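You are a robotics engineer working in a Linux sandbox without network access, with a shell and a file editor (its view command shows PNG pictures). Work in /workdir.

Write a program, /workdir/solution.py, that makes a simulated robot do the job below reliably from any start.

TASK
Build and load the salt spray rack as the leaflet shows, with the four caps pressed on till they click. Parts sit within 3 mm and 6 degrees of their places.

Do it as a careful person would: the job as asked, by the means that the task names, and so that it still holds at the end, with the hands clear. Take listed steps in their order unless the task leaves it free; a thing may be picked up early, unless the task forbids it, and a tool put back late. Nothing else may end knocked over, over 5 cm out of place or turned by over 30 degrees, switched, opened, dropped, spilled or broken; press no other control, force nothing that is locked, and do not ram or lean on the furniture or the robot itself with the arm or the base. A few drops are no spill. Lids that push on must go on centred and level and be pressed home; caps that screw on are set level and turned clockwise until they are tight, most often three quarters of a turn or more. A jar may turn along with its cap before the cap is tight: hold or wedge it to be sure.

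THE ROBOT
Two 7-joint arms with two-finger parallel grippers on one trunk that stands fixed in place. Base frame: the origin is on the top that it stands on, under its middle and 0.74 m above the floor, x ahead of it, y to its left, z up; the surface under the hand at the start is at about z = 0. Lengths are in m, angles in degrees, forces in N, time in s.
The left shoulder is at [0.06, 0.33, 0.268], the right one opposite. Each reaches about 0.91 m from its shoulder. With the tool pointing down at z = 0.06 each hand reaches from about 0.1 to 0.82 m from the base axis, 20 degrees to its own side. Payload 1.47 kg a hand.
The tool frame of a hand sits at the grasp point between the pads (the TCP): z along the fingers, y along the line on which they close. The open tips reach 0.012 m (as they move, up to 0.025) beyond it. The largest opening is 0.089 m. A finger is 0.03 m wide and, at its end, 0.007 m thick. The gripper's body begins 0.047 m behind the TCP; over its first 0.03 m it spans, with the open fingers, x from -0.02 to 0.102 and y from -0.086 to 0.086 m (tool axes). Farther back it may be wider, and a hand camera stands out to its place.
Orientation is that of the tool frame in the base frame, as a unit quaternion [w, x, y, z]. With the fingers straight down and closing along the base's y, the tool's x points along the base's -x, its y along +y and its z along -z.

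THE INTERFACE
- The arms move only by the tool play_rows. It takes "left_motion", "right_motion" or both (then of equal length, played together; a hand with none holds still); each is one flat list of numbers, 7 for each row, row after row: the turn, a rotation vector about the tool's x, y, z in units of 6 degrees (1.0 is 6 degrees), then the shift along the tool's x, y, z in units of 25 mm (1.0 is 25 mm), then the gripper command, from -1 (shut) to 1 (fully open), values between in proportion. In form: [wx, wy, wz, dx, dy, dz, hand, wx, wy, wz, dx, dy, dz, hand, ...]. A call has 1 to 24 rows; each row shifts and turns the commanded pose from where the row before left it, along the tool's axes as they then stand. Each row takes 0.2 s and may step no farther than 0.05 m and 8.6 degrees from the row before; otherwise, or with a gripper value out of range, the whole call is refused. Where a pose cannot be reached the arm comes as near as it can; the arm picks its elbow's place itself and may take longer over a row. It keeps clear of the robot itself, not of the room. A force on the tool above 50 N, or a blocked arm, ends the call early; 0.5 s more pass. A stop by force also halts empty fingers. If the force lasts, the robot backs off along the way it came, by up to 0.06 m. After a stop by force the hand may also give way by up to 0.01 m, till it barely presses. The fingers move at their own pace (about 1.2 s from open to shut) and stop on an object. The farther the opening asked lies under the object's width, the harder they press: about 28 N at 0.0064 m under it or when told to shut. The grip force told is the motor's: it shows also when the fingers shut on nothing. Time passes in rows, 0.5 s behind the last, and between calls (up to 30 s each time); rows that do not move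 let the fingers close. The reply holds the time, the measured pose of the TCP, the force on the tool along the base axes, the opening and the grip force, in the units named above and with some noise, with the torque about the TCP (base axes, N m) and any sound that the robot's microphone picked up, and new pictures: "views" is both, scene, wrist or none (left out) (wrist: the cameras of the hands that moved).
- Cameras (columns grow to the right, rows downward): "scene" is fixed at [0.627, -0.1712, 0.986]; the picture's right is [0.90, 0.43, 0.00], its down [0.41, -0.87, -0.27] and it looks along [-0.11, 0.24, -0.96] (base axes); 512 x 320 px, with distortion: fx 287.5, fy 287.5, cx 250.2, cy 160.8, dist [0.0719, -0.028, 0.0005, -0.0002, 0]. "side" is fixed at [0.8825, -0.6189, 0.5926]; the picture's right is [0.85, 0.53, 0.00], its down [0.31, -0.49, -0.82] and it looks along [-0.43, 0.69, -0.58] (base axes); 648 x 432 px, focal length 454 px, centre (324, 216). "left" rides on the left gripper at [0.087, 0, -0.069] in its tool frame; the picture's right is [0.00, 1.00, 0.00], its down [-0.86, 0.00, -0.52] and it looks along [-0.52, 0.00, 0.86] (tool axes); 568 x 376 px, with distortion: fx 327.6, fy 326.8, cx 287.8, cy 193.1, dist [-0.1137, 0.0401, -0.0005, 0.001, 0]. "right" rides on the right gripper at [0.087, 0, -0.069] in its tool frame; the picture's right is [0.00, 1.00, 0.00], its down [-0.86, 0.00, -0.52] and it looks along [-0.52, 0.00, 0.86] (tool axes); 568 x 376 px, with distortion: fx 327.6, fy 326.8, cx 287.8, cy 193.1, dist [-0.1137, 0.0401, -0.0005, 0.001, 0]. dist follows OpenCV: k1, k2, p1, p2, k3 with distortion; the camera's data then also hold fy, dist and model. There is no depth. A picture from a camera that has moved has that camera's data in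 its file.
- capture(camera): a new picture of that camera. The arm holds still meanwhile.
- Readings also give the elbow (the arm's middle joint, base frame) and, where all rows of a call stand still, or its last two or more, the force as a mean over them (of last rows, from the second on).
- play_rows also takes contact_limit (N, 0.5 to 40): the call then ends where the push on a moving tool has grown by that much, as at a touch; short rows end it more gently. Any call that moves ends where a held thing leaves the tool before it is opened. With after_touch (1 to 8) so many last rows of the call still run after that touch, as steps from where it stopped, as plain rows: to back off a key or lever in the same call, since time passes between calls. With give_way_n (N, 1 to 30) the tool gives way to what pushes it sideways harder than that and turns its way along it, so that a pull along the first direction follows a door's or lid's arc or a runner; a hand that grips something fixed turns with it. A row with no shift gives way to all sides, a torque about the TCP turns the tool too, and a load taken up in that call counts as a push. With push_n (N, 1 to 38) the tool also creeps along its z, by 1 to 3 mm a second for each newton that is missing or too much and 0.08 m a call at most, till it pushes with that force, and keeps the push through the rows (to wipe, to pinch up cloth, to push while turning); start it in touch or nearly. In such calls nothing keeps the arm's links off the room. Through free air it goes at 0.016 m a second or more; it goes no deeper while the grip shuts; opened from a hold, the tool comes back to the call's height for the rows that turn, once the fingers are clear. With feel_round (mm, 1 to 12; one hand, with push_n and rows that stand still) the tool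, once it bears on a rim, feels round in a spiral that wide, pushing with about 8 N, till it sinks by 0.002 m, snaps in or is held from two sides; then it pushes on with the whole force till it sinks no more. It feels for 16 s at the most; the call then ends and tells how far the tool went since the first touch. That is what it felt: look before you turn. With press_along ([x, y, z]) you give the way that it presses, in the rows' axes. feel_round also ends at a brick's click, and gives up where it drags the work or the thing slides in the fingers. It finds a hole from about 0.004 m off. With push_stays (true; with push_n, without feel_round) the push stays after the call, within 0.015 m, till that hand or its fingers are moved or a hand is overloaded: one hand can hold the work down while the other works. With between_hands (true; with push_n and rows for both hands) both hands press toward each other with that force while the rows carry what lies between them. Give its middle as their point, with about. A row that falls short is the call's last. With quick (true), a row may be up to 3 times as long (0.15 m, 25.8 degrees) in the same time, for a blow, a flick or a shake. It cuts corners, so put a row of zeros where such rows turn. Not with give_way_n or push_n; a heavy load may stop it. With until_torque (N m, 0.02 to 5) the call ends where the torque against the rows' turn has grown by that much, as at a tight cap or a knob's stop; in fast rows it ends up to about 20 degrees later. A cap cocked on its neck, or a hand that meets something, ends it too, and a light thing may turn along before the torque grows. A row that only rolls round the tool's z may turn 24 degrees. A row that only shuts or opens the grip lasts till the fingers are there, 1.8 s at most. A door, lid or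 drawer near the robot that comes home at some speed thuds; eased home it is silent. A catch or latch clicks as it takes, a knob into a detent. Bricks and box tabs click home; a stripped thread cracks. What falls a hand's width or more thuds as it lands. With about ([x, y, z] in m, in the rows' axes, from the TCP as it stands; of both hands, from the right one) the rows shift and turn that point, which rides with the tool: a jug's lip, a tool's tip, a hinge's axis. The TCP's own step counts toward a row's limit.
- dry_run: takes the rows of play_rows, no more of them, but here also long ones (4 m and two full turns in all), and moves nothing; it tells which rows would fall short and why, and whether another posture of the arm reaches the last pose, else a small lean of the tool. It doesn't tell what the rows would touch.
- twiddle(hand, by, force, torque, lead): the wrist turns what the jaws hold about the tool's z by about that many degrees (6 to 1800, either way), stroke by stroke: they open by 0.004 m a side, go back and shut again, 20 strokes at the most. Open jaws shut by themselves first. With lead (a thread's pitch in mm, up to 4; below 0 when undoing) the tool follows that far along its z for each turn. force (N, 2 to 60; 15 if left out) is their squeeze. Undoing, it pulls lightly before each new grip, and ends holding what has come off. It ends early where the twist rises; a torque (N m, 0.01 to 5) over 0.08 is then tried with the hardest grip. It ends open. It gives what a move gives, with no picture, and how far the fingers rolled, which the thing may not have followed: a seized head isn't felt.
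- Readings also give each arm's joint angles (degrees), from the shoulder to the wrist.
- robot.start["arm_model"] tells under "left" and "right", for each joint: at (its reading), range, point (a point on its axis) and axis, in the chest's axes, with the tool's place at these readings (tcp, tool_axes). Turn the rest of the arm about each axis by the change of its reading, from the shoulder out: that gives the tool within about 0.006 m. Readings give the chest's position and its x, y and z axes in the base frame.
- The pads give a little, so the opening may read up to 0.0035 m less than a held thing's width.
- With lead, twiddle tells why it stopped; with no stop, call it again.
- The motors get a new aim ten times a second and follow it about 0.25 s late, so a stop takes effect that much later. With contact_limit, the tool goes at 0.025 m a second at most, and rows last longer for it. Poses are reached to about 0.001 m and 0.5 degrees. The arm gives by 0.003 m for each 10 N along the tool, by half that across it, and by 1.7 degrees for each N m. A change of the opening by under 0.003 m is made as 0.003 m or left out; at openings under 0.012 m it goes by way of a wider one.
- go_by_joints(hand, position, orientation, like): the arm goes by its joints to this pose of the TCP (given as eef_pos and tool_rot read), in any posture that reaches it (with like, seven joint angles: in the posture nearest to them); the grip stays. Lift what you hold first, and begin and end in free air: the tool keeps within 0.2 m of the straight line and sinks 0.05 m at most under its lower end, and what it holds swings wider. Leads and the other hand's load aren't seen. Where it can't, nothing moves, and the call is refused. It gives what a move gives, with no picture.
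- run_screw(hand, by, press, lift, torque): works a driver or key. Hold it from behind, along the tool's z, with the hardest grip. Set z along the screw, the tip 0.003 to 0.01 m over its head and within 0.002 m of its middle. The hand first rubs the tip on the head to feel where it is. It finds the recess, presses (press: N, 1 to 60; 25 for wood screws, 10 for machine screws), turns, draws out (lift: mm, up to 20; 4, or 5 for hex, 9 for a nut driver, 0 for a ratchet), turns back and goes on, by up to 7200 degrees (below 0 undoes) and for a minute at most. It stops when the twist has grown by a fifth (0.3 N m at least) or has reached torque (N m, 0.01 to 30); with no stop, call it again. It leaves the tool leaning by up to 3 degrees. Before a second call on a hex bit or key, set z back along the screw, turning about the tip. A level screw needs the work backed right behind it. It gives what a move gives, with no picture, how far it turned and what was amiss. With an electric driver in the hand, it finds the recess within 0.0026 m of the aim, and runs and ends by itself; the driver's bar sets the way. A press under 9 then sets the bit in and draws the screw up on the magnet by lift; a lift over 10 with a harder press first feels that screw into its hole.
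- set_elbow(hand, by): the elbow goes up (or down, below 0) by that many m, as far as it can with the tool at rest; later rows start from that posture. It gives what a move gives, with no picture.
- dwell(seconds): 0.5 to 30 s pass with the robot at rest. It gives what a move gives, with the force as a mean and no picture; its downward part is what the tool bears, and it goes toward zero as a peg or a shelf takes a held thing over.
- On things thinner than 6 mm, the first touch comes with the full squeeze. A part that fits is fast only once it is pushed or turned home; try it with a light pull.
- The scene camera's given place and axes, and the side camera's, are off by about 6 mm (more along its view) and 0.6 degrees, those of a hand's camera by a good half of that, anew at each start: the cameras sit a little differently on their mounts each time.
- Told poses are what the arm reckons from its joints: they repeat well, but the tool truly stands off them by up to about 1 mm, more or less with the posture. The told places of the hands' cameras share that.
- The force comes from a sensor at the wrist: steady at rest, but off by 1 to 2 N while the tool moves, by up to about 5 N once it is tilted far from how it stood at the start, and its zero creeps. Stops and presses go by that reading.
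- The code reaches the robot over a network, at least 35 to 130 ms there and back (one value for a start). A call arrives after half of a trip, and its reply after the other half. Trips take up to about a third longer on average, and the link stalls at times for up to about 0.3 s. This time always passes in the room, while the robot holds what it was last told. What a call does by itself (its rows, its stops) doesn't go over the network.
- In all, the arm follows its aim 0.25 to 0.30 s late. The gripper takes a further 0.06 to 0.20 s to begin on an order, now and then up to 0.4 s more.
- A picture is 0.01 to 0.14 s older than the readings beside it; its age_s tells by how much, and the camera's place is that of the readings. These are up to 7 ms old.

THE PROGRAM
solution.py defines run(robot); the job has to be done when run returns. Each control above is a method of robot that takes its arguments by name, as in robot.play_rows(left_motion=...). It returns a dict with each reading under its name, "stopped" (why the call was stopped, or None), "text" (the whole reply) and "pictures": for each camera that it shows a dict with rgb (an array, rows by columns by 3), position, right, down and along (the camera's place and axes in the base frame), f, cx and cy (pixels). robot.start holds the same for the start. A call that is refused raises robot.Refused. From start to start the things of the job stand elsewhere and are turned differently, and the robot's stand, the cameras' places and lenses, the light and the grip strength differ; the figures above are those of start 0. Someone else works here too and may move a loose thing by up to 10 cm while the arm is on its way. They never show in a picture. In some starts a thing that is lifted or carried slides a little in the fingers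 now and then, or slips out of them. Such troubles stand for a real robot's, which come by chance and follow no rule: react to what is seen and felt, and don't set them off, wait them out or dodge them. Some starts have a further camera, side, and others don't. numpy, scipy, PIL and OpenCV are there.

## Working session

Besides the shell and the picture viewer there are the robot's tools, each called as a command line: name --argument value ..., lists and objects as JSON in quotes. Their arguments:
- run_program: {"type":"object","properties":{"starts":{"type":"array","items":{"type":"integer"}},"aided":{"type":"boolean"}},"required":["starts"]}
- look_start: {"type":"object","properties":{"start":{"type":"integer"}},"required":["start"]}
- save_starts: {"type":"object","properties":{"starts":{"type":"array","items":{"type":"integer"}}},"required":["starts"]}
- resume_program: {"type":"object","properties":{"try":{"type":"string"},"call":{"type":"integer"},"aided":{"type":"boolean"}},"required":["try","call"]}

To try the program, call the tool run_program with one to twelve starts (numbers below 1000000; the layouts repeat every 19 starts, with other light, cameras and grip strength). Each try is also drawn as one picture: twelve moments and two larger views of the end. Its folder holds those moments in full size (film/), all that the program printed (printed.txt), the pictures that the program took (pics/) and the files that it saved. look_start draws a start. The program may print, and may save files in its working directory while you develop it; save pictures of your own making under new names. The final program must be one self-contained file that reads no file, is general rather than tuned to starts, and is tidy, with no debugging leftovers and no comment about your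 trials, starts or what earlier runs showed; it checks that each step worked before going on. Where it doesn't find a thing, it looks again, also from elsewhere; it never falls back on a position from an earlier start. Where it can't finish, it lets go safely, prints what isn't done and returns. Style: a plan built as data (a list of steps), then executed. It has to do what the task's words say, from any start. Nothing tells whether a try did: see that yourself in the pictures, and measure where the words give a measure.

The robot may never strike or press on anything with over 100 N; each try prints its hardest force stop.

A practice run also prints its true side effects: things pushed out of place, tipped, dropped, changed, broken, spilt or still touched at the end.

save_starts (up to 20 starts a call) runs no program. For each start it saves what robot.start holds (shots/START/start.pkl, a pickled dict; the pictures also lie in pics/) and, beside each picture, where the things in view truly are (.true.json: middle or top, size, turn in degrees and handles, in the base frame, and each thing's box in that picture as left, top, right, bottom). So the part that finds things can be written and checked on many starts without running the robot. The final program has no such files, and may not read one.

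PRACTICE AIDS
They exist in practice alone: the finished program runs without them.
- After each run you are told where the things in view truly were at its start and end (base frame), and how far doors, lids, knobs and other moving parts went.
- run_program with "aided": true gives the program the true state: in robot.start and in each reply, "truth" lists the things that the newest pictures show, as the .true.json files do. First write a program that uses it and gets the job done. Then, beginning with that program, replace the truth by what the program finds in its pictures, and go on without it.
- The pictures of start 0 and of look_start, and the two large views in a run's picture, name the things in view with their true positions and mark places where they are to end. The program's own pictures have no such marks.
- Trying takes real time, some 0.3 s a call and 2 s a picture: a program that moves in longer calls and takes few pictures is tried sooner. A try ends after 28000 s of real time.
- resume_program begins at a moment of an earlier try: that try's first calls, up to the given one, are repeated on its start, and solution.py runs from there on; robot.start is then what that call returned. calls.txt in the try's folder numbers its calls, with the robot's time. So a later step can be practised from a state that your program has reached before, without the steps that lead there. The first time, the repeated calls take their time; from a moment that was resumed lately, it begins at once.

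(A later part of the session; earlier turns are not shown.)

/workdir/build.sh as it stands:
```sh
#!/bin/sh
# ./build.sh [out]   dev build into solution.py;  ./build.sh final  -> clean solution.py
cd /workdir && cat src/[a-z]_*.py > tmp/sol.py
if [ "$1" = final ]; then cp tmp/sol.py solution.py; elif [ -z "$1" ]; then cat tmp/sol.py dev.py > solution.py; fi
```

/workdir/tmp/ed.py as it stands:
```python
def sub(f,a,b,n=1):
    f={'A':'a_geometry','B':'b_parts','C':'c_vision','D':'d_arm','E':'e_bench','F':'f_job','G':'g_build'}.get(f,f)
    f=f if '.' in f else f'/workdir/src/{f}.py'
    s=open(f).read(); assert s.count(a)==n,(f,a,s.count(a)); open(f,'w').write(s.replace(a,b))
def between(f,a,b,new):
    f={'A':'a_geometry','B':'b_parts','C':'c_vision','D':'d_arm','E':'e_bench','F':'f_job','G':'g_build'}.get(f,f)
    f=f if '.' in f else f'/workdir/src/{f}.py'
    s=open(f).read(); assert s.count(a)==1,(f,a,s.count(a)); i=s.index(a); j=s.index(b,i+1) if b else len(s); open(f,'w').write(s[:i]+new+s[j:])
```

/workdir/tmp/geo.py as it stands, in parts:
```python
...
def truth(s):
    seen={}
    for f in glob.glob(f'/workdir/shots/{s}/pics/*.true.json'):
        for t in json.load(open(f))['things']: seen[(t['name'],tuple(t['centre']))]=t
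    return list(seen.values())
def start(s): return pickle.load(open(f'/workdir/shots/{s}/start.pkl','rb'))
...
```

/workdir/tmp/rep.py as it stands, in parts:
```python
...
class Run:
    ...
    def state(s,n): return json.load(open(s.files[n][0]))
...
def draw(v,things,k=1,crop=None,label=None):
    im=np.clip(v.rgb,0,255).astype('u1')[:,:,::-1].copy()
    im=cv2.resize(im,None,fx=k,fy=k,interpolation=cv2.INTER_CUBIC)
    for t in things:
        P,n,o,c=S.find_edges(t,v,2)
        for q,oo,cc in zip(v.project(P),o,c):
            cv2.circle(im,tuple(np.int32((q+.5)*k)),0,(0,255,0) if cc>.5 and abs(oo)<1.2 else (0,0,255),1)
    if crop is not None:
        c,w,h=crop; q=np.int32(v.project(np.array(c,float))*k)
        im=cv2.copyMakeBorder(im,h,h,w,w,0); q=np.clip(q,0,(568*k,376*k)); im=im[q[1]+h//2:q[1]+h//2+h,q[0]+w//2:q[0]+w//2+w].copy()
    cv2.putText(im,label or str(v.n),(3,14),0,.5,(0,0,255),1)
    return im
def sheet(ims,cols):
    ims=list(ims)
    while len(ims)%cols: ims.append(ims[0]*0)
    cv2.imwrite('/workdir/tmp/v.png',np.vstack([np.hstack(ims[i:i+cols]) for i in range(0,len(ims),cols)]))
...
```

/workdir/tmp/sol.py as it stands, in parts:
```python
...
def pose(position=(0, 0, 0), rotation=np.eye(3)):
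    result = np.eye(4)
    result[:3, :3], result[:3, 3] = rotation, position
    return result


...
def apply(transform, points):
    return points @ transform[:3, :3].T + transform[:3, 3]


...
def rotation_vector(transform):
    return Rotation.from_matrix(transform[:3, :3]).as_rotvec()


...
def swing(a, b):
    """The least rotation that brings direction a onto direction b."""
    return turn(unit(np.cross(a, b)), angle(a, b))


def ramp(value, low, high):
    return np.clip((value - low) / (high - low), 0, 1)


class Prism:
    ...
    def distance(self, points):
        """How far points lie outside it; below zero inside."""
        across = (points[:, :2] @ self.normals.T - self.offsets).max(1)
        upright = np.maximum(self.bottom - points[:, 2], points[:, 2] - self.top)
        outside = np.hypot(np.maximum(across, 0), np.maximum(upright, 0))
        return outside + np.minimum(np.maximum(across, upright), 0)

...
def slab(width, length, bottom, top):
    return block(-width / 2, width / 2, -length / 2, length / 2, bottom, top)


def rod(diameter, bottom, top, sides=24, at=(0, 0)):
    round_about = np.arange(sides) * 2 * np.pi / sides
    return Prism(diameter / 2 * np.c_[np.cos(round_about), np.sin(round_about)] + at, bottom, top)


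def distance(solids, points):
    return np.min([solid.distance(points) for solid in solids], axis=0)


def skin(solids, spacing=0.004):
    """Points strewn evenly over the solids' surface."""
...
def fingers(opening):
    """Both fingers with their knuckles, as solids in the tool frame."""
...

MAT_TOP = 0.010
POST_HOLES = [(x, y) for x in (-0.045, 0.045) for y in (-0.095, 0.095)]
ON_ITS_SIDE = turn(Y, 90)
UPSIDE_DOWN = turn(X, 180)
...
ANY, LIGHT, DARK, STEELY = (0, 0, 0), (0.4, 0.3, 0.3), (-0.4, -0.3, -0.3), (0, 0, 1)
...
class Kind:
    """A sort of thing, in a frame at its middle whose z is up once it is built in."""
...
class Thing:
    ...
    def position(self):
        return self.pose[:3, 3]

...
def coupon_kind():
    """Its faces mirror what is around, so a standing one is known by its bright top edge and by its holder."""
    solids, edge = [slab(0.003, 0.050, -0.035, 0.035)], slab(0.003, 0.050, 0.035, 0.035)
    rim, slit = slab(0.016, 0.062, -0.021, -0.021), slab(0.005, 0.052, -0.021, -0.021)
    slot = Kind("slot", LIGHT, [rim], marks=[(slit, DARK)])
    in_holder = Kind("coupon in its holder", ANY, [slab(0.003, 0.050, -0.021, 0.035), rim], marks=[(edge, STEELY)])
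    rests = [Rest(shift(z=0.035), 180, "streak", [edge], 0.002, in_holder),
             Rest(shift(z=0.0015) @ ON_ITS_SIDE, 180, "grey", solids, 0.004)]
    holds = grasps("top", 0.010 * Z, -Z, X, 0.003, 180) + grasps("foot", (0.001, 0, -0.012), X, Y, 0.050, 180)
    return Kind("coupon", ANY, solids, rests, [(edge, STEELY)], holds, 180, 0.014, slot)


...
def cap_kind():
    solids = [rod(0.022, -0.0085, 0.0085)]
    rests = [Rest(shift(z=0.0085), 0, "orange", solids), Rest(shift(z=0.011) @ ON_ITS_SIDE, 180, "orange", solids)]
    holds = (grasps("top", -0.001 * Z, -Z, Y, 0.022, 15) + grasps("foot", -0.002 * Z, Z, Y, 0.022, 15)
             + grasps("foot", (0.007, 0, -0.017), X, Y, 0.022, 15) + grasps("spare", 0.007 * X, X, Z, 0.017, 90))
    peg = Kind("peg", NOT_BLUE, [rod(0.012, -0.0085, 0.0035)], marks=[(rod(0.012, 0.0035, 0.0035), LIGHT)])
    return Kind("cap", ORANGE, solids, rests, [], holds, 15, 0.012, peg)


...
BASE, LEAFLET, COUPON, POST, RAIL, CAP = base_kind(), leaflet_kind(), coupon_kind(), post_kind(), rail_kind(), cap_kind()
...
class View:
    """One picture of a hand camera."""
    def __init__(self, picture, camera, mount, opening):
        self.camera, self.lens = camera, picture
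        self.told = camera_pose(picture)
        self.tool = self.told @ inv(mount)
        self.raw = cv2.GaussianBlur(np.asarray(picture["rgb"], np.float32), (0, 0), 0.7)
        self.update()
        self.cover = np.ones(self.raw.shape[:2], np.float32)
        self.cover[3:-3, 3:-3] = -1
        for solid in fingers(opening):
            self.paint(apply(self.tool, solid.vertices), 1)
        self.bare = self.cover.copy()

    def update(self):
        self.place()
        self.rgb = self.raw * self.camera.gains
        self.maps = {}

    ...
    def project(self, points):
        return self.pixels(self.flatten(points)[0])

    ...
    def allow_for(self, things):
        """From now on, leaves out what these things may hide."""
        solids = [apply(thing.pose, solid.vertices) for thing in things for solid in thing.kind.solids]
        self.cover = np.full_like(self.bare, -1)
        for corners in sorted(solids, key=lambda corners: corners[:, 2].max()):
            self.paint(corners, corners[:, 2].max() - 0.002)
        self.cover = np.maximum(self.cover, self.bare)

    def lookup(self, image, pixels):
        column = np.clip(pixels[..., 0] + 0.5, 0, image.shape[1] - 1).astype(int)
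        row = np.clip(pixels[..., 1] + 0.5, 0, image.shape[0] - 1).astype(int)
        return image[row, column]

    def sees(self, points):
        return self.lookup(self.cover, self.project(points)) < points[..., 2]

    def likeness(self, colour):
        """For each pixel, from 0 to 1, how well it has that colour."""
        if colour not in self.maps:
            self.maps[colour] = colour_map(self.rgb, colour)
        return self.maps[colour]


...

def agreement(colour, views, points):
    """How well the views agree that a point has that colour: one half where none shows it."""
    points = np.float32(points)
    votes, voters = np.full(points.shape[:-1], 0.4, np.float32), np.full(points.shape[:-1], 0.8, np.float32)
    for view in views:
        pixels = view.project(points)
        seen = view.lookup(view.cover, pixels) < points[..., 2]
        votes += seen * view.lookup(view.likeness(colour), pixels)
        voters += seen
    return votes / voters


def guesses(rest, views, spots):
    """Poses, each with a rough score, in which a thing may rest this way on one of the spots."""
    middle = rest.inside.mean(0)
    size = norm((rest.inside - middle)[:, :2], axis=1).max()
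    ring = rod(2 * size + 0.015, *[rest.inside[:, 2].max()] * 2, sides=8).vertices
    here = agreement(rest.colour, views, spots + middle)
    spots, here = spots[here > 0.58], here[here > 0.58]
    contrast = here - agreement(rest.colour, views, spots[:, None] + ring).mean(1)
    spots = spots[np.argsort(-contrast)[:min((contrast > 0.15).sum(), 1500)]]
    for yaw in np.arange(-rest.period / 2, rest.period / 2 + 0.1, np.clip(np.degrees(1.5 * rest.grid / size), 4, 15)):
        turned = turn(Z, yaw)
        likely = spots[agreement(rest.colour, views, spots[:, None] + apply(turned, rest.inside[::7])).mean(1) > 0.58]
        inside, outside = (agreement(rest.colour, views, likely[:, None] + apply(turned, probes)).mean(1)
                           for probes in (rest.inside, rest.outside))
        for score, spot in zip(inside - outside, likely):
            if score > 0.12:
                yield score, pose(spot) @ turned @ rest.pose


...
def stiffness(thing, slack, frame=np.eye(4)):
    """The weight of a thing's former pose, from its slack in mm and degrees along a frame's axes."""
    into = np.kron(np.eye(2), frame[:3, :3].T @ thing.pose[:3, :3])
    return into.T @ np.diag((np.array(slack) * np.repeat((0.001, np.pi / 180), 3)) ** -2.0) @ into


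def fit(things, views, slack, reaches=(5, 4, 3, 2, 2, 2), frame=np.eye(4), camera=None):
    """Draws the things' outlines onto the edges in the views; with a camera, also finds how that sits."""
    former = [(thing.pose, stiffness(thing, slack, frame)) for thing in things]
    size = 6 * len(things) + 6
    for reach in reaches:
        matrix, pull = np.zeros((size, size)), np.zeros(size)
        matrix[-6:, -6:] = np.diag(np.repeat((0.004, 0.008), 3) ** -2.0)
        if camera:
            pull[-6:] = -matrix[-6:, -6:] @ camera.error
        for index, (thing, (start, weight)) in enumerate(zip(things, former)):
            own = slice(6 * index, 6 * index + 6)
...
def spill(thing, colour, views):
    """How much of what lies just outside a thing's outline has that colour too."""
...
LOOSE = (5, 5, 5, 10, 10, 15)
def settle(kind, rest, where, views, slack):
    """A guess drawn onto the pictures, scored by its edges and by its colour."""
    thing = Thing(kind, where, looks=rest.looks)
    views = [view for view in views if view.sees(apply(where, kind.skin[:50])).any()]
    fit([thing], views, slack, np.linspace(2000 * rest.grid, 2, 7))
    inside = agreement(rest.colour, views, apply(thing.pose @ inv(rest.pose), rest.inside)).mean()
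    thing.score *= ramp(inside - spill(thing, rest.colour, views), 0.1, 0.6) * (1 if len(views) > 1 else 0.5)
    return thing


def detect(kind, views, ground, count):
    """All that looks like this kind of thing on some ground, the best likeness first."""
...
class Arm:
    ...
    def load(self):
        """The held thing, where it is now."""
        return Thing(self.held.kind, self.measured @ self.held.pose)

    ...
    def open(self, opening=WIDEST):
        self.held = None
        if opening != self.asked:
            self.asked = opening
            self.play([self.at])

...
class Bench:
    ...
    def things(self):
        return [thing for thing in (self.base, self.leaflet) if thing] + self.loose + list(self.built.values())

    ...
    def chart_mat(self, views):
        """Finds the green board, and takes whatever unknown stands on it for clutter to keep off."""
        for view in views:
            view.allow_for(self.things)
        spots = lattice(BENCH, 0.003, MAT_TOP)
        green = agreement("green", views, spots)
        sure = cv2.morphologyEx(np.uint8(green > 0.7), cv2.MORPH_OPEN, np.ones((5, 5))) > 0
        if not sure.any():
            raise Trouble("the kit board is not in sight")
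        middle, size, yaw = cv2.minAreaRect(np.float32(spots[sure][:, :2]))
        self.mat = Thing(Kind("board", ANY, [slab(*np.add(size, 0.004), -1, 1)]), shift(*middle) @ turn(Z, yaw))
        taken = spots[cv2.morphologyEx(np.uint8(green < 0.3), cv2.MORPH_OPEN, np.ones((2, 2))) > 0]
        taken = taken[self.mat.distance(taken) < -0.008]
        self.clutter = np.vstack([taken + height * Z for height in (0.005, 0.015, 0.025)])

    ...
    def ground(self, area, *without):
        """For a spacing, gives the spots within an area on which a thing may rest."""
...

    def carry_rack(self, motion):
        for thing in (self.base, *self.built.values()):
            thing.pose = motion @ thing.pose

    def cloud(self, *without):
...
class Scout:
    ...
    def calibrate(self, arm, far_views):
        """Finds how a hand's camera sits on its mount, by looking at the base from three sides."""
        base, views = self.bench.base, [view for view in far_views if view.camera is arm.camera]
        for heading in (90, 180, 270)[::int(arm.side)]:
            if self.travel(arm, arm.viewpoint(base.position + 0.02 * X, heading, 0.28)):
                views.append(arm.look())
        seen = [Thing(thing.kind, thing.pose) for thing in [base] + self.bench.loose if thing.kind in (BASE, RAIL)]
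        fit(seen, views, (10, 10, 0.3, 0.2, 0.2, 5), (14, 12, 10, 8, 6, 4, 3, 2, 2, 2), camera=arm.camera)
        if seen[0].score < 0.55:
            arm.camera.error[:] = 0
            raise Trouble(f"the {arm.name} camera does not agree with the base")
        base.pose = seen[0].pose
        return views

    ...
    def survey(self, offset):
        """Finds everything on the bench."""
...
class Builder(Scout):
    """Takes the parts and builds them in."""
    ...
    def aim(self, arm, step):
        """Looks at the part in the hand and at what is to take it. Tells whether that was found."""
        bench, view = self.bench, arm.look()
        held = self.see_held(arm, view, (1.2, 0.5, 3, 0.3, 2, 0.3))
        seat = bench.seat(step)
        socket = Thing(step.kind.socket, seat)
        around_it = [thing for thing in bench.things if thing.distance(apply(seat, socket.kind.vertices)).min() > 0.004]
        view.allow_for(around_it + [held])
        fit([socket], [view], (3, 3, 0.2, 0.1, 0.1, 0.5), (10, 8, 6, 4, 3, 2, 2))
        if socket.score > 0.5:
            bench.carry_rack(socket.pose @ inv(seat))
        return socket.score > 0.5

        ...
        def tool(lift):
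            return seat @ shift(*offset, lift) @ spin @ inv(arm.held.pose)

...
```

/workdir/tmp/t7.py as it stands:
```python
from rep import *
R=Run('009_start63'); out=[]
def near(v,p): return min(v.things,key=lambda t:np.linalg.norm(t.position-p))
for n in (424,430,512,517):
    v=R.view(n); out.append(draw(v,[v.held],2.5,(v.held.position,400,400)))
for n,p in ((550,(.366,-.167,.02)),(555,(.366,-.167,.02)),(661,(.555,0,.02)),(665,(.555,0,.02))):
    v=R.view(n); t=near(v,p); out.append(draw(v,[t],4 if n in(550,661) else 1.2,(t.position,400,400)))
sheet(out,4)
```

View /workdir/tmp/v.png

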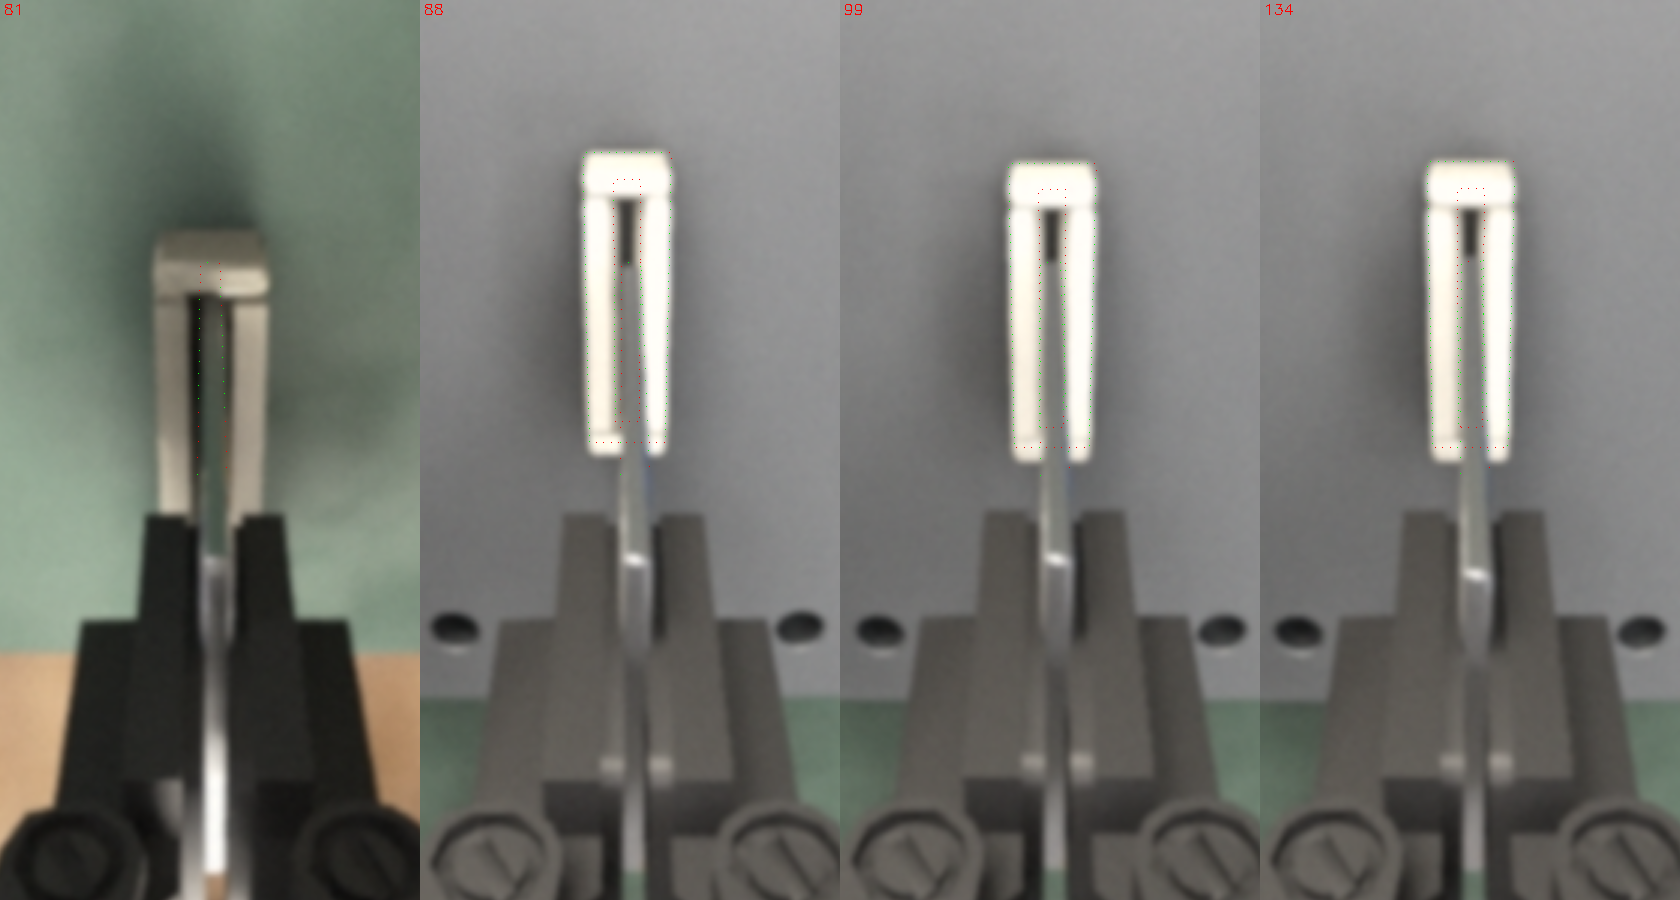

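```bash
cd /workdir/tmp; sed -i 's/q=np.clip(q,0,(568\*k,376\*k));/q=np.int32(np.clip(q,0,(568*k,376*k)));/' rep.py; OMP_NUM_THREADS=1 python3 t7.py && echo ok
```

```text
ok
```

View /workdir/tmp/v.png

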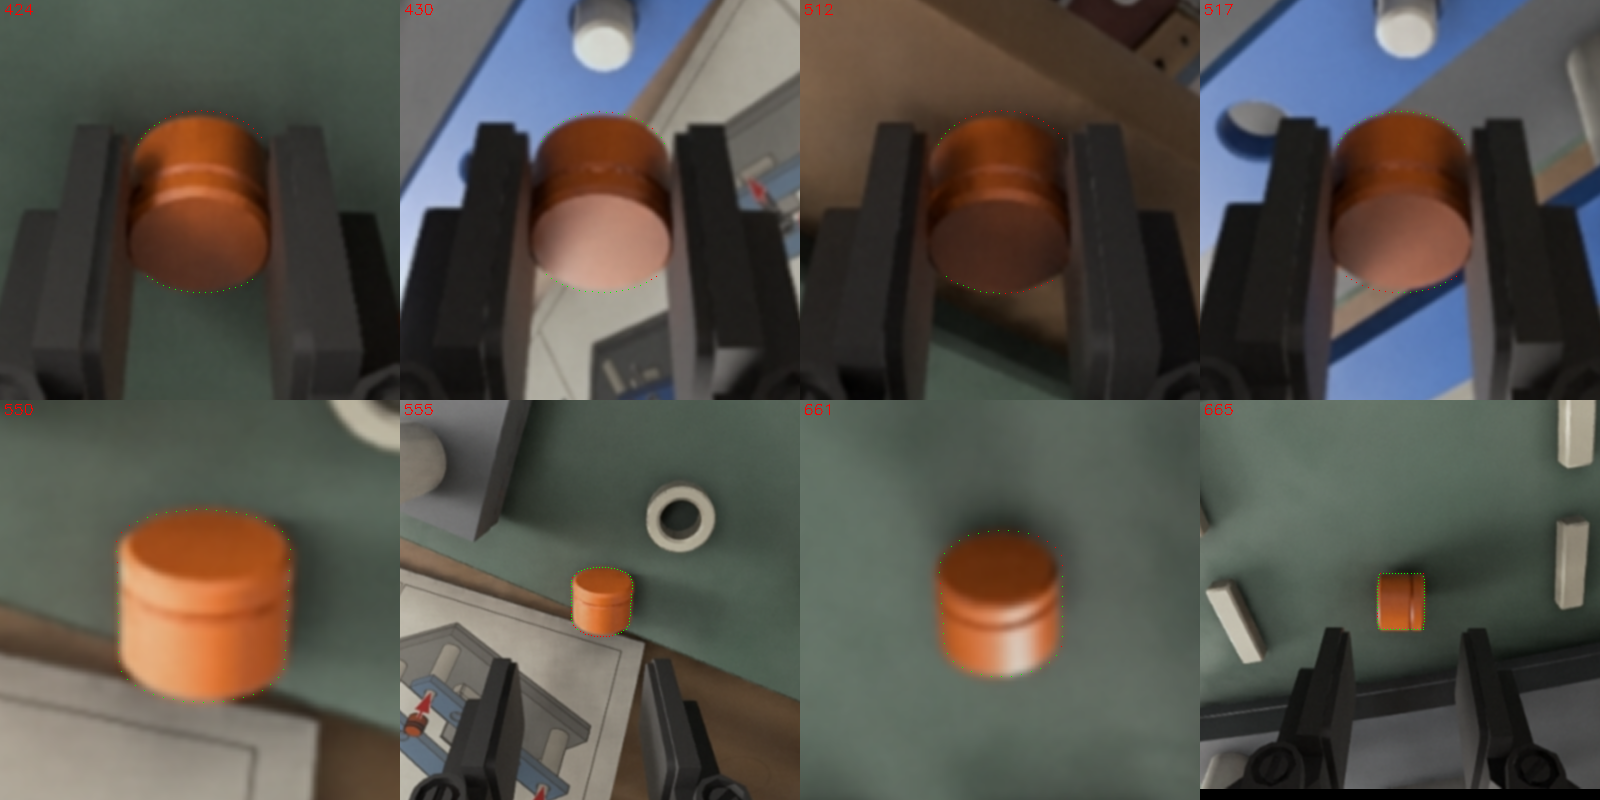

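```bash
cd /workdir/tmp && python3 - <<'EOF'
from ed import *
sub('A','''def ramp(''','''def levelled(transform, height):
    """The pose set upright at a height, with its heading kept."""
    return pose((*transform[:2, 3], height), (swing(transform[:3, 2], Z) @ transform)[:3, :3])


def ramp(''')
sub('B',"slot = Kind(\"slot\", LIGHT, [rim], marks=[(slit, DARK)])","slot = Kind(\"slot\", LIGHT, [slab(0.016, 0.062, -0.035, -0.021)], marks=[(slit, DARK)])")
sub('B',"slab(0.005, 0.052, -0.021, -0.021)","slab(0.0045, 0.052, -0.021, -0.021)")
sub('B',"    solids = [rod(0.022, -0.0085, 0.0085)]\n","    solids = [rod(0.021, -0.0085, 0.0035), rod(0.022, 0.0035, 0.0085)]\n")
sub('B',"MAT_TOP = 0.010\n","MAT_TOP = 0.010\nBASE_MIDDLE = MAT_TOP + 0.012\n")
sub('F','''        seen = [Thing(thing.kind, thing.pose) for thing in [base] + self.bench.loose if thing.kind in (BASE, RAIL)]
        fit(seen, views, (10, 10, 0.3, 0.2, 0.2, 5),''','''        seen = [Thing(BASE, levelled(base.pose, BASE_MIDDLE))] + [Thing(RAIL, rail.pose) for rail in self.bench.loose]
        fit(seen, views, [(10, 10, 0.02, 0.02, 0.02, 5)] + [LOOSE] * len(self.bench.loose),''')
sub('C',"def fit(things, views, slack, reaches","def fit(things, views, slacks, reaches")
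sub('C',"former = [(thing.pose, stiffness(thing, slack, frame)) for thing in things]","former = [(thing.pose, stiffness(thing, slack, frame)) for thing, slack in zip(things, np.reshape(slacks, (-1, 6)))]")
sub('E','''    def carry_rack(self, motion):
''','''    def carry_rack(self, motion):
        """Books that the base has slid over the board, with all that is on it."""
        motion = levelled(motion @ self.base.pose, BASE_MIDDLE) @ inv(self.base.pose)
''')
between('G','        around_it =','        fit([socket]','        view.allow_for(bench.things + [held])\n')
EOF
cat > replay.py <<'EOF'
"""Offline survey of a recorded run -> builder with calibrated cameras"""
from rep import *
def surveyed(R,full=True):
    st=pickle.load(open(f'/workdir/shots/{R.start%19}/start.pkl','rb'))
    class Rob: start=st
    b=S.Builder(Rob); queue=sorted(R.files)
    def look(arm):
        n=queue.pop(0); m=R.state(n); assert arm.name in R.files[n][1]
        v=S.View(load(R.files[n][1]),arm.camera,np.array(m['mount']),m['opening']); v.n=n; return v
    b.travel=lambda *a,**k: True
    for a in b.arms: a.look=lambda a=a: look(a)
    if not full:
        ad=b.bench.adopt; b.bench.adopt=lambda k,*a: ad(k,*a) if k is S.RAIL else None
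    b.survey(0)
    def view(n):
        v=R.view(n); v.camera=b.arms[v.hand=='left'].camera; v.update(); return v
    b.view=view
    return b
def origin(R):
    c=[t for t in truth(R.start%19) if 'coupon' in t['name']][0]['centre']; return np.array([c[0]+.045,c[1]-.3,0])
def err(R,t):
    T=[u for u in truth(R.start%19) if t.kind.name.split()[0] in u['name'] and not (t.kind is S.POST and 'cap' in u['name'])]
    u=min(T,key=lambda u:np.linalg.norm(t.position-u['centre'])); return (t.position-u['centre'])*1e3
if __name__=='__main__':
    for d in sys.argv[1:]:
        R=Run(d); b=surveyed(R)
        print(d,(b.bench.base.position-origin(R))*1e3,*[f"{a.camera.error[:3]*1e3}{np.degrees(a.camera.error[3:]).round(2).tolist()}" for a in b.arms])
        print('  ',*[f"{t.kind.name[:3]}{err(R,t)}{t.score:.2f}" for t in b.bench.loose])
EOF
../build.sh x; export OMP_NUM_THREADS=1; (python3 replay.py 009_start57 009_start58 > o1.txt &  python3 replay.py 009_start59 009_start63 > o2.txt; wait); cat o1.txt o2.txt
```

```text
009_start57 [-0.4  0.3 22. ] [-2.9  3.2 -0.7][0.3, 0.42, 0.04] [-0.3  2.   1.9][0.23, -0.23, 0.07]
   rai[-0.3 -1.   0.3]0.86 rai[-0.3 -0.8  0.6]0.83 pos[-0.5  0.2 -0.4]0.79 pos[-0.4  0.4 -0.6]0.74 pos[-0.4  0.4 -1.2]0.71 pos[-0.6  0.8 -1.3]0.65 yel[ 0.1 -0.6  1.2]0.68 yel[-0.3 -0.5  0.3]0.46 bla[ 0.7 -1.4 -0.3]0.79 bla[ 0.4 -2.1 -0.1]0.76 cap[-0.5  0.3 -0.2]0.96 cap[-0.4  0.4 -0.1]0.95 cap[-0.2  0.3  0.2]0.82 cou[ 0.6 -0.9 -0.5]0.86
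009_start58 [ 0.  -0.3 22. ] [1.6 0.  0.5][-0.21, -0.14, 0.34] [ 0.5  1.8 -3.7][0.49, -0.03, -0.01]
   rai[-0.2 -0.4  0.1]0.89 rai[ 0.2 -0.5 -0.5]0.88 pos[-0.4 -0.3 -0.4]0.79 pos[-0.5 -0.4 -0.3]0.78 pos[-0.4 -0.2 -1.2]0.78 pos[-0.5 -0.1 -1.3]0.74 yel[ 0.2 -2.7  0.7]0.80 yel[ 0.  -0.4  1.4]0.66 bla[ 0.5 -3.4 -0.7]0.77 bla[ 0.2 -1.3  1.6]0.73 cap[-0.5 -0.8 -0.4]0.99 cap[-0.3 -1.7 -0.2]0.98 cap[-0.3 -0.9 -0.6]0.95 cap[-0.5 -0.7 -0.4]0.95
009_start59 [-0.2  1.  22. ] [-0.9  2.1  5. ][-0.0, 0.39, 0.1] [2.6 0.4 8.6][0.16, -0.34, -0.28]
   rai[ 0.  -0.   0.3]0.81 rai[-0.1 -0.2  0.5]0.76 pos[-0.   0.5 -0.3]0.77 pos[ 0.1  0.7 -0.5]0.77 pos[ 0.3  0.8 -1.4]0.75 pos[-0.   1.1 -1.5]0.68 yel[-0.  -1.  -2.2]0.43 yel[-0.2  0.   0.9]0.40 bla[-0.1 -0.3  0.4]0.65 cap[ 0.2  0.6 -0.5]0.98 cou[-0.2 -0.4 -0.4]0.91
009_start63 [ 0.2  1.1 22. ] [-0.2 -2.5 -0.5][0.27, -0.11, -0.29] [1.7 2.8 5.5][-0.3, 0.12, -0.21]
   rai[ 0.   1.6 -0.2]0.92 rai[-0.1  1.4 -0. ]0.88 pos[ 0.3  1.4 -0.8]0.81 pos[ 0.5  1.4 -2. ]0.75 pos[ 0.2  1.1 -0.7]0.71 pos[ 0.3  1.9 -2. ]0.60 yel[-1.2  1.1  2. ]0.73 yel[-0.6  0.6 -1.6]0.44 bla[-1.3  1.1  0.9]0.84 bla[-0.4  1.3  0.1]0.78 cap[ 0.5  1.4 -1.2]1.00 cap[ 0.6  1.8 -1.2]1.00 cap[ 0.7  1.5 -1.5]0.99 cap[ 0.9  1.  -1.2]0.94 cou[-1.3  1.4  0.3]0.94
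```

```bash
cd /workdir/tmp && cat > t7.py <<'EOF'
from replay import *
out=[]
for d,kind in (('009_start59',S.CAP),('009_start57',S.CAP),('009_start58',S.COUPON),('009_start59',S.BLACK_BOLT)):
    R=Run(d); b=surveyed(R); V=[b.view(n) for n in sorted(R.files)[:16]]
    T=[u for u in truth(R.start%19) if kind.name.split()[0] in u['name'] and all(np.linalg.norm(t.position-u['centre'])>.005 for t in b.bench.loose)]
    for v in V: v.allow_for(b.bench.things)
    print(d,[f"{t.position*1e3}{t.score:.2f}" for t in S.detect(kind,V,b.bench.ground(S.BENCH),6)])
    for u in T:
        t=S.Thing(kind,S.pose(u['centre']),looks=kind.rests[0].looks); r=kind.rests[0]
        print('  ',u['centre'],u['tilt'],[(v.n,round(float(v.lookup(v.likeness(r.colour),v.project(S.apply(t.pose@np.linalg.inv(r.pose),r.inside))).mean()),2)) for v in V if v.sees(t.position[None])[0]])
        vs=[v for v in V if v.sees(t.position[None])[0]][:7]
        out+=[draw(v,[],3,(t.position,200,170)) for v in vs]+[np.zeros((170,200,3),'u1')]*(7-len(vs))
sheet(out,7)
EOF
OMP_NUM_THREADS=1 python3 t7.py
```

```text
009_start59 []
   [0.666, -0.141, 0.009] 0 [(10, 0.12), (13, 0.24), (17, 0.27), (20, 0.14), (36, 0.91), (39, 0.65)]
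   [0.556, -0.153, 0.019] 0 [(10, 0.16), (13, 0.06), (17, 0.24), (20, 0.03), (36, 0.82), (39, 0.67), (46, 0.91), (49, 0.65), (55, 0.32), (58, 0.35)]
   [0.674, 0.115, 0.009] 0 [(17, 0.36), (20, 0.3), (36, 0.51), (39, 0.15), (43, 0.5), (61, 0.43)]
009_start57 []
   [0.627, -0.214, 0.019] 0 [(10, 0.11), (13, 0.16), (17, 0.3), (20, 0.11), (36, 1.0), (39, 1.0)]
009_start58 ['[400.   34.7  32.8]0.60', '[ 399.9 -135.4   33.4]0.51', '[469.5  45.   32.2]0.26', '[ 469.3 -145.1   33.8]0.25', '[400.4 -40.1  34.1]0.11', '[479.1 -52.3  34.8]0.03']
   [0.395, 0.25, 0.045] 0 [(20, 1.0), (26, 0.84), (29, 0.21), (32, 0.83), (36, 0.19)]
009_start59 []
   [0.453, 0.294, 0.04] 0 [(20, 0.45), (26, 0.18), (29, 0.76), (32, 0.36), (36, 0.59), (43, 0.71), (61, 0.61)]
```

View /workdir/tmp/v.png

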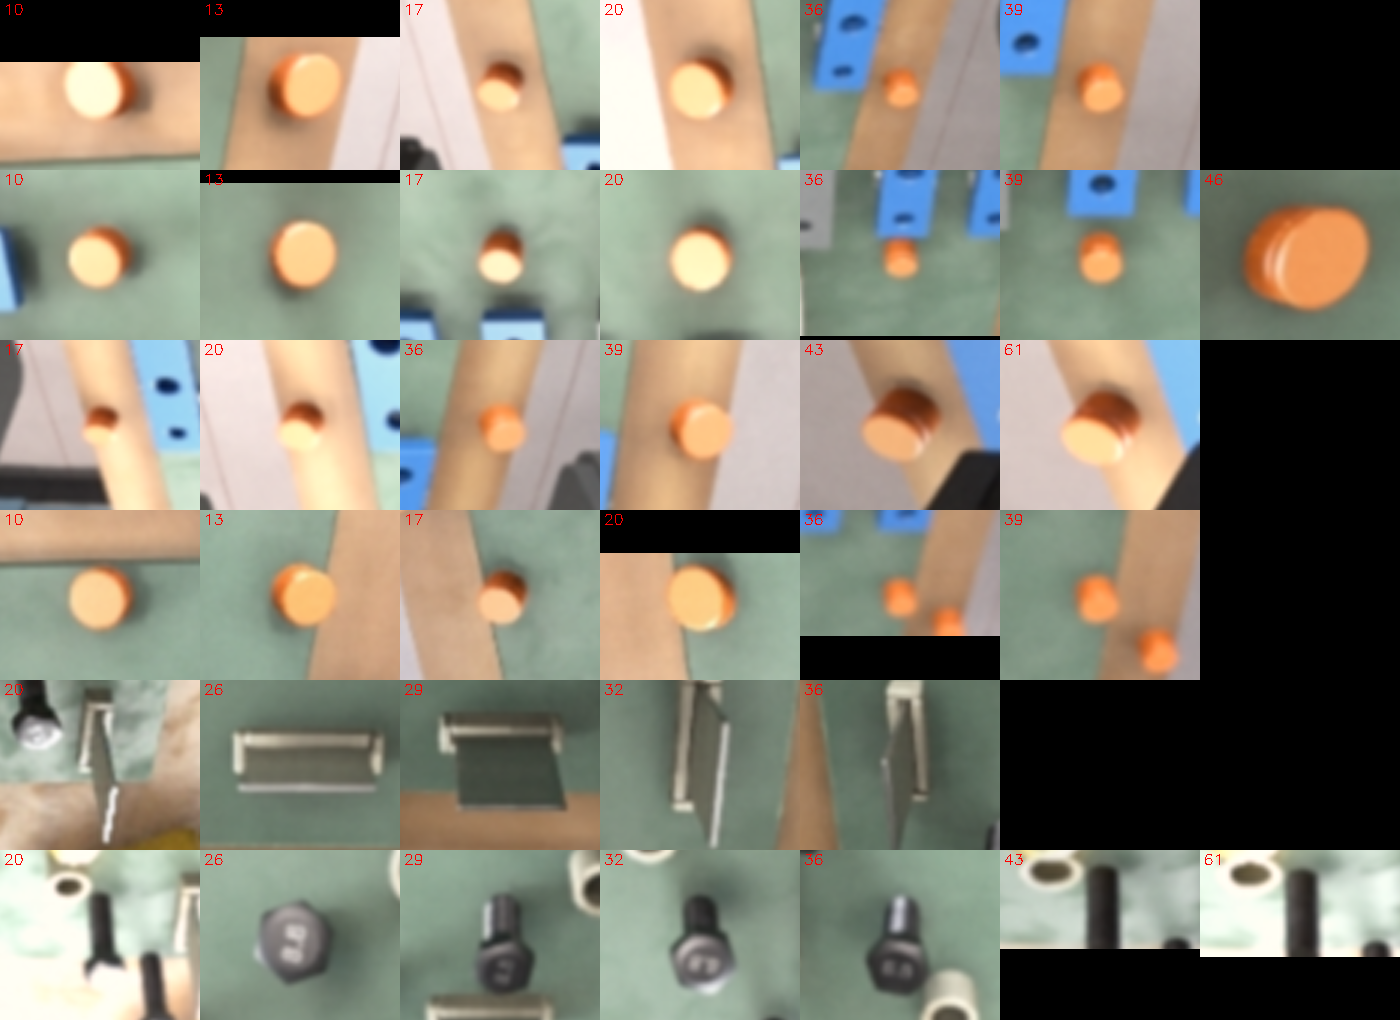

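```bash
cd /workdir/tmp && python3 - <<'EOF'
from ed import *
sub('C','''        self.update()
        self.cover =''','''        self.say = 1 - 0.85 * ramp(self.raw.max(2), 243, 251)      # glare tells little about a colour
        self.update()
        self.cover =''')
between('C','def agreement(','def guesses','''def agreement(colour, views, points, unseen=0.3):
    """How well, from 0 to 1, the views agree that a point has that colour."""
    points = np.float32(points)
    votes, voters = np.full(points.shape[:-1], 0.6 * unseen, np.float32), np.full(points.shape[:-1], 0.6, np.float32)
    for view in views:
        pixels = view.project(points)
        say = (view.lookup(view.cover, pixels) < points[..., 2]) * view.lookup(view.say, pixels)
        votes += say * view.lookup(view.likeness(colour), pixels)
        voters += say
    return votes / voters


''')
sub('C','spots[here > 0.58], here[here > 0.58]','spots[here > 0.42], here[here > 0.42]')
sub('C','.mean(1) > 0.58]','.mean(1) > 0.42]')
sub('E','agreement("green", views, spots)','agreement("green", views, spots, 0.5)')
sub('C','''ramp(inside - spill(thing, rest.colour, views), 0.1, 0.6)''','''ramp(inside - spill(thing, rest.colour, views), 0.1, 0.5)''')
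EOF
cat >> replay.py <<'EOF'
EOF
sed -i 's|print(.  .,\*\[f"{t.kind.name\[:3\]}{err(R,t)}{t.score:.2f}" for t in b.bench.loose\])|print("  ",len(b.bench.loose),*[f"{t.kind.name[:3]}{t.score:.2f}"+(f"X{t.position*1e3}" if np.linalg.norm(err(R,t))>4 else "") for t in b.bench.loose],"%.0fs"%(time.time()-t0))|; s|R=Run(d); b=surveyed(R)|import time; t0=time.time(); R=Run(d); b=surveyed(R)|' replay.py
../build.sh x; export OMP_NUM_THREADS=1; (sh -c "python3 replay.py 009_start57 009_start58 008_start57; python3 t3.py 39 40 41 42 43 45" > o1.txt &  sh -c "python3 replay.py 009_start59 009_start63; python3 t3.py 46 49 51 53 54 55" > o2.txt; wait); cat o1.txt o2.txt | cut -c1-330
```

```text
009_start57 [-0.4  0.3 22. ] [-2.9  3.2 -0.7][0.3, 0.42, 0.04] [-0.3  2.   1.8][0.22, -0.23, 0.07]
   15 rai0.86 rai0.83 pos0.79 pos0.73 pos0.71 pos0.65 yel0.69 yel0.47 bla0.84 bla0.82 cap0.98 cap0.95 cap0.89 cap0.84 cou0.85 54s
009_start58 [ 0.  -0.3 22. ] [1.6 0.  0.5][-0.2, -0.14, 0.34] [ 0.5  1.8 -3.7][0.49, -0.03, -0.01]
   14 rai0.88 rai0.88 pos0.82 pos0.79 pos0.77 pos0.75 yel0.81 yel0.66 bla0.78 bla0.72 cap0.99 cap0.98 cap0.95 cap0.95 61s
008_start57 [-0.9  0.4 22. ] [-2.9  3.5 -0.8][0.31, 0.49, -0.04] [-0.9  0.9  1.9][0.1, -0.13, 0.0]
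   15 rai0.82 rai0.80 pos0.83 pos0.75 pos0.73 pos0.70 yel0.62 yel0.46 bla0.72 bla0.67 cap0.94 cap0.90 cap0.89 cap0.87 cou0.77 62s
39 | rai 0.76 0.70 x | pos 0.77 0.72 0.68 0.67 [X0.32 [116. 331.  11.] t90] | cap 0.98 0.88 0.83 0.73 | yel 0.62 0.59 | bla 0.93 0.64 [X0.33 [295. 133.  36.] t8] | cou 0.86[ 0.2  0.8 -1.2] [X0.59 [401.  35.  33.] t90] 41s
40 | rai 0.77 0.76 x | pos 0.83 0.81 0.79 0.78 x | cap 0.92 0.89 0.77 0.69 | yel 0.49 0.30 x | bla 0.91 0.70 [X0.32 [818. 517.  10.] t85] | cou 0.87[ 0.3  1.  -1.2] [X0.46 [399. -84.  33.] t90] 38s
41 | rai 0.69 0.66 x | pos 0.67 0.65 0.63 0.59 x | cap 0.90 0.80 0.68 0.62 | yel 0.67 0.37 x | bla 0.63 0.49 [X0.35 [786. 475.  10.] t85] | cou 0.73[-0.5 -1.1  0.6] x 48s
42 | rai 0.81 0.77 x | pos 0.72 0.72 0.66 0.66 [X0.35 [265. 161.  10.] t90] | cap 0.95 0.95 0.89 0.76 | yel 0.41 0.38 x | bla 0.80 0.62 x | cou 0.67[-0.8 -0.3  0.5] [X0.61 [400. -86.  33.] t90] 42s
43 | rai 0.91 0.89 x | pos 0.84 0.84 0.83 0.83 x | cap 1.00 1.00 0.99 0.98 | yel 0.77 0.67 x | bla 0.93 0.81 x | cou 0.96[-0.   0.2  0.2] [X0.48 [400. -15.  33.] t90] 41s
45 | rai 0.69 0.65 x | pos 0.63 0.63 0.62 0.62 x | cap 0.94 0.84 0.77 0.64 | yel 0.53 0.50 x | bla 0.80 0.72 [X0.49 [ 185. -486.   30.] t0] | cou 0.62[-0.6 -1.9  0.7] [X0.36 [399.  85.  33.] t88] 37s
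009_start59 [-0.2  0.9 22. ] [-0.9  2.1  5. ][-0.01, 0.4, 0.1] [2.6 0.4 8.6][0.16, -0.34, -0.28]
   15 rai0.80 rai0.76 pos0.78 pos0.77 pos0.74 pos0.71 yel0.48 yel0.42 bla0.84 bla0.74 cap1.00 cap0.99 cap0.67 cap0.66 cou0.92 57s
009_start63 [ 0.2  1.1 22. ] [-0.2 -2.5 -0.5][0.27, -0.11, -0.29] [1.7 2.8 5.5][-0.3, 0.12, -0.21]
   15 rai0.92 rai0.88 pos0.84 pos0.81 pos0.76 pos0.75 yel0.72 yel0.44 bla0.84 bla0.78 cap1.00 cap1.00 cap0.99 cap0.94 cou0.94 66s
46 | rai 0.79 0.74 x | pos 0.80 0.79 0.77 0.72 x | cap 0.94 0.93 0.90 [X0.53 [ 310. -295.    7.] t91] | yel 0.74 0.55 x | bla 0.81 0.78 x | cou 0.95[ 1.1  1.  -1.4] [X0.52 [ 401. -135.   33.] t90] 38s
49 | rai 0.91 0.88 x | pos 0.77 0.76 0.74 0.72 [X0.44 [290.  78.  11.] t90] | cap 0.97 0.93 0.91 0.90 | yel 0.66 0.43 x | bla 0.79 0.73 [X0.32 [550. 148.  41.] t180] | cou 0.95[-0.4  0.4 -0.2] [X0.56 [400. -15.  33.] t90] 42s
51 | rai 0.92 0.85 x | pos 0.85 0.82 0.82 0.82 x | cap 0.98 0.97 0.95 0.79 | yel 0.73 0.49 [X0.32 [442. 440.  10.] t85] | bla 0.80 0.80 x | cou 0.93[-0.8  0.5  0. ] [X0.59 [ 449. -185.   33.] t90] 41s
53 | rai 0.85 0.80 x | pos 0.72 0.72 0.72 0.65 x | cap 0.99 0.96 0.90 0.86 | yel 0.64 0.48 x | bla 0.76 0.72 [X0.31 [501. 197.  40.] t180] | cou 0.83[ 0.4  1.  -0.1] [X0.51 [ 350. -135.   33.] t90] 43s
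54 | rai 0.85 0.80 x | pos 0.85 0.84 0.81 0.80 x | cap 0.99 0.98 0.94 0.75 | yel 0.82 0.72 | bla 0.88 0.84 [X0.31 [558. 561.  30.] t180] | cou 0.89[-0.5  0.8 -0.1] [X0.31 [450. -15.  34.] t90] 38s
55 | rai 0.90 0.85 x | pos 0.84 0.80 0.80 0.79 x | cap 1.00 1.00 1.00 1.00 | yel 0.76 0.74 | bla 0.86 0.72 x | cou 0.93[-0.3 -0.3  0. ] [X0.52 [ 450. -235.   33.] t91] 44s
```

```bash
cd /workdir/tmp && cat > t7.py <<'EOF'
from replay import *
R=Run('009_start63'); b=surveyed(R,False); v=b.view(555); L=b.bench.leaflet
print(L.position*1e3,np.degrees(S.rotation_vector(L.pose)), v.things[1].position*1e3)
goal=v.tool.copy(); goal[:3,3]=(.3524,-.1754,.0476)
pts=S.apply(goal,S.skin(S.fingers(.038)+S.HAND,.002)); d=v.things[1].distance(pts); print('leaflet gap',d.min()*1e3,S.apply(np.linalg.inv(goal),pts[d.argmin()])*1e3, 'low',pts[:,2].min()*1e3, np.degrees(S.rotation_vector(goal)))
print([ (t.kind.name,round(t.distance(pts).min()*1e3,1)) for t in v.things])
out=[draw(v,[L],1.4),draw(b.view(545),[L],1.4)]
sheet(out,2)
EOF
OMP_NUM_THREADS=1 python3 t7.py
```

```text
[244.4   7.7 132.8] [  1.4 -30.3   7. ] [245.    7.6 132.7]
leaflet gap 2.154518967938503 [-15.9 -22.8  18.7] low 19.78194340146122 [-167.2  -28.9   -2.1]
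[('base', np.float64(24.6)), ('leaflet', np.float64(2.2)), ('yellow bolt', np.float64(405.8)), ('yellow bolt', np.float64(286.0)), ('black bolt', np.float64(460.7)), ('black bolt', np.float64(400.2)), ('cap', np.float64(7.6)), ('post', np.float64(42.7)), ('post', np.float64(204.1)), ('post', np.float64(49.2)), ('post', np.float64(225.7)), ('coupon', np.float64(98.0)), ('rail', np.float64(21.5)), ('rail', np.float64(30.4)), ('cap', np.float64(41.1)), ('cap', np.float64(203.4)), ('cap', np.float64(43.3))]
```

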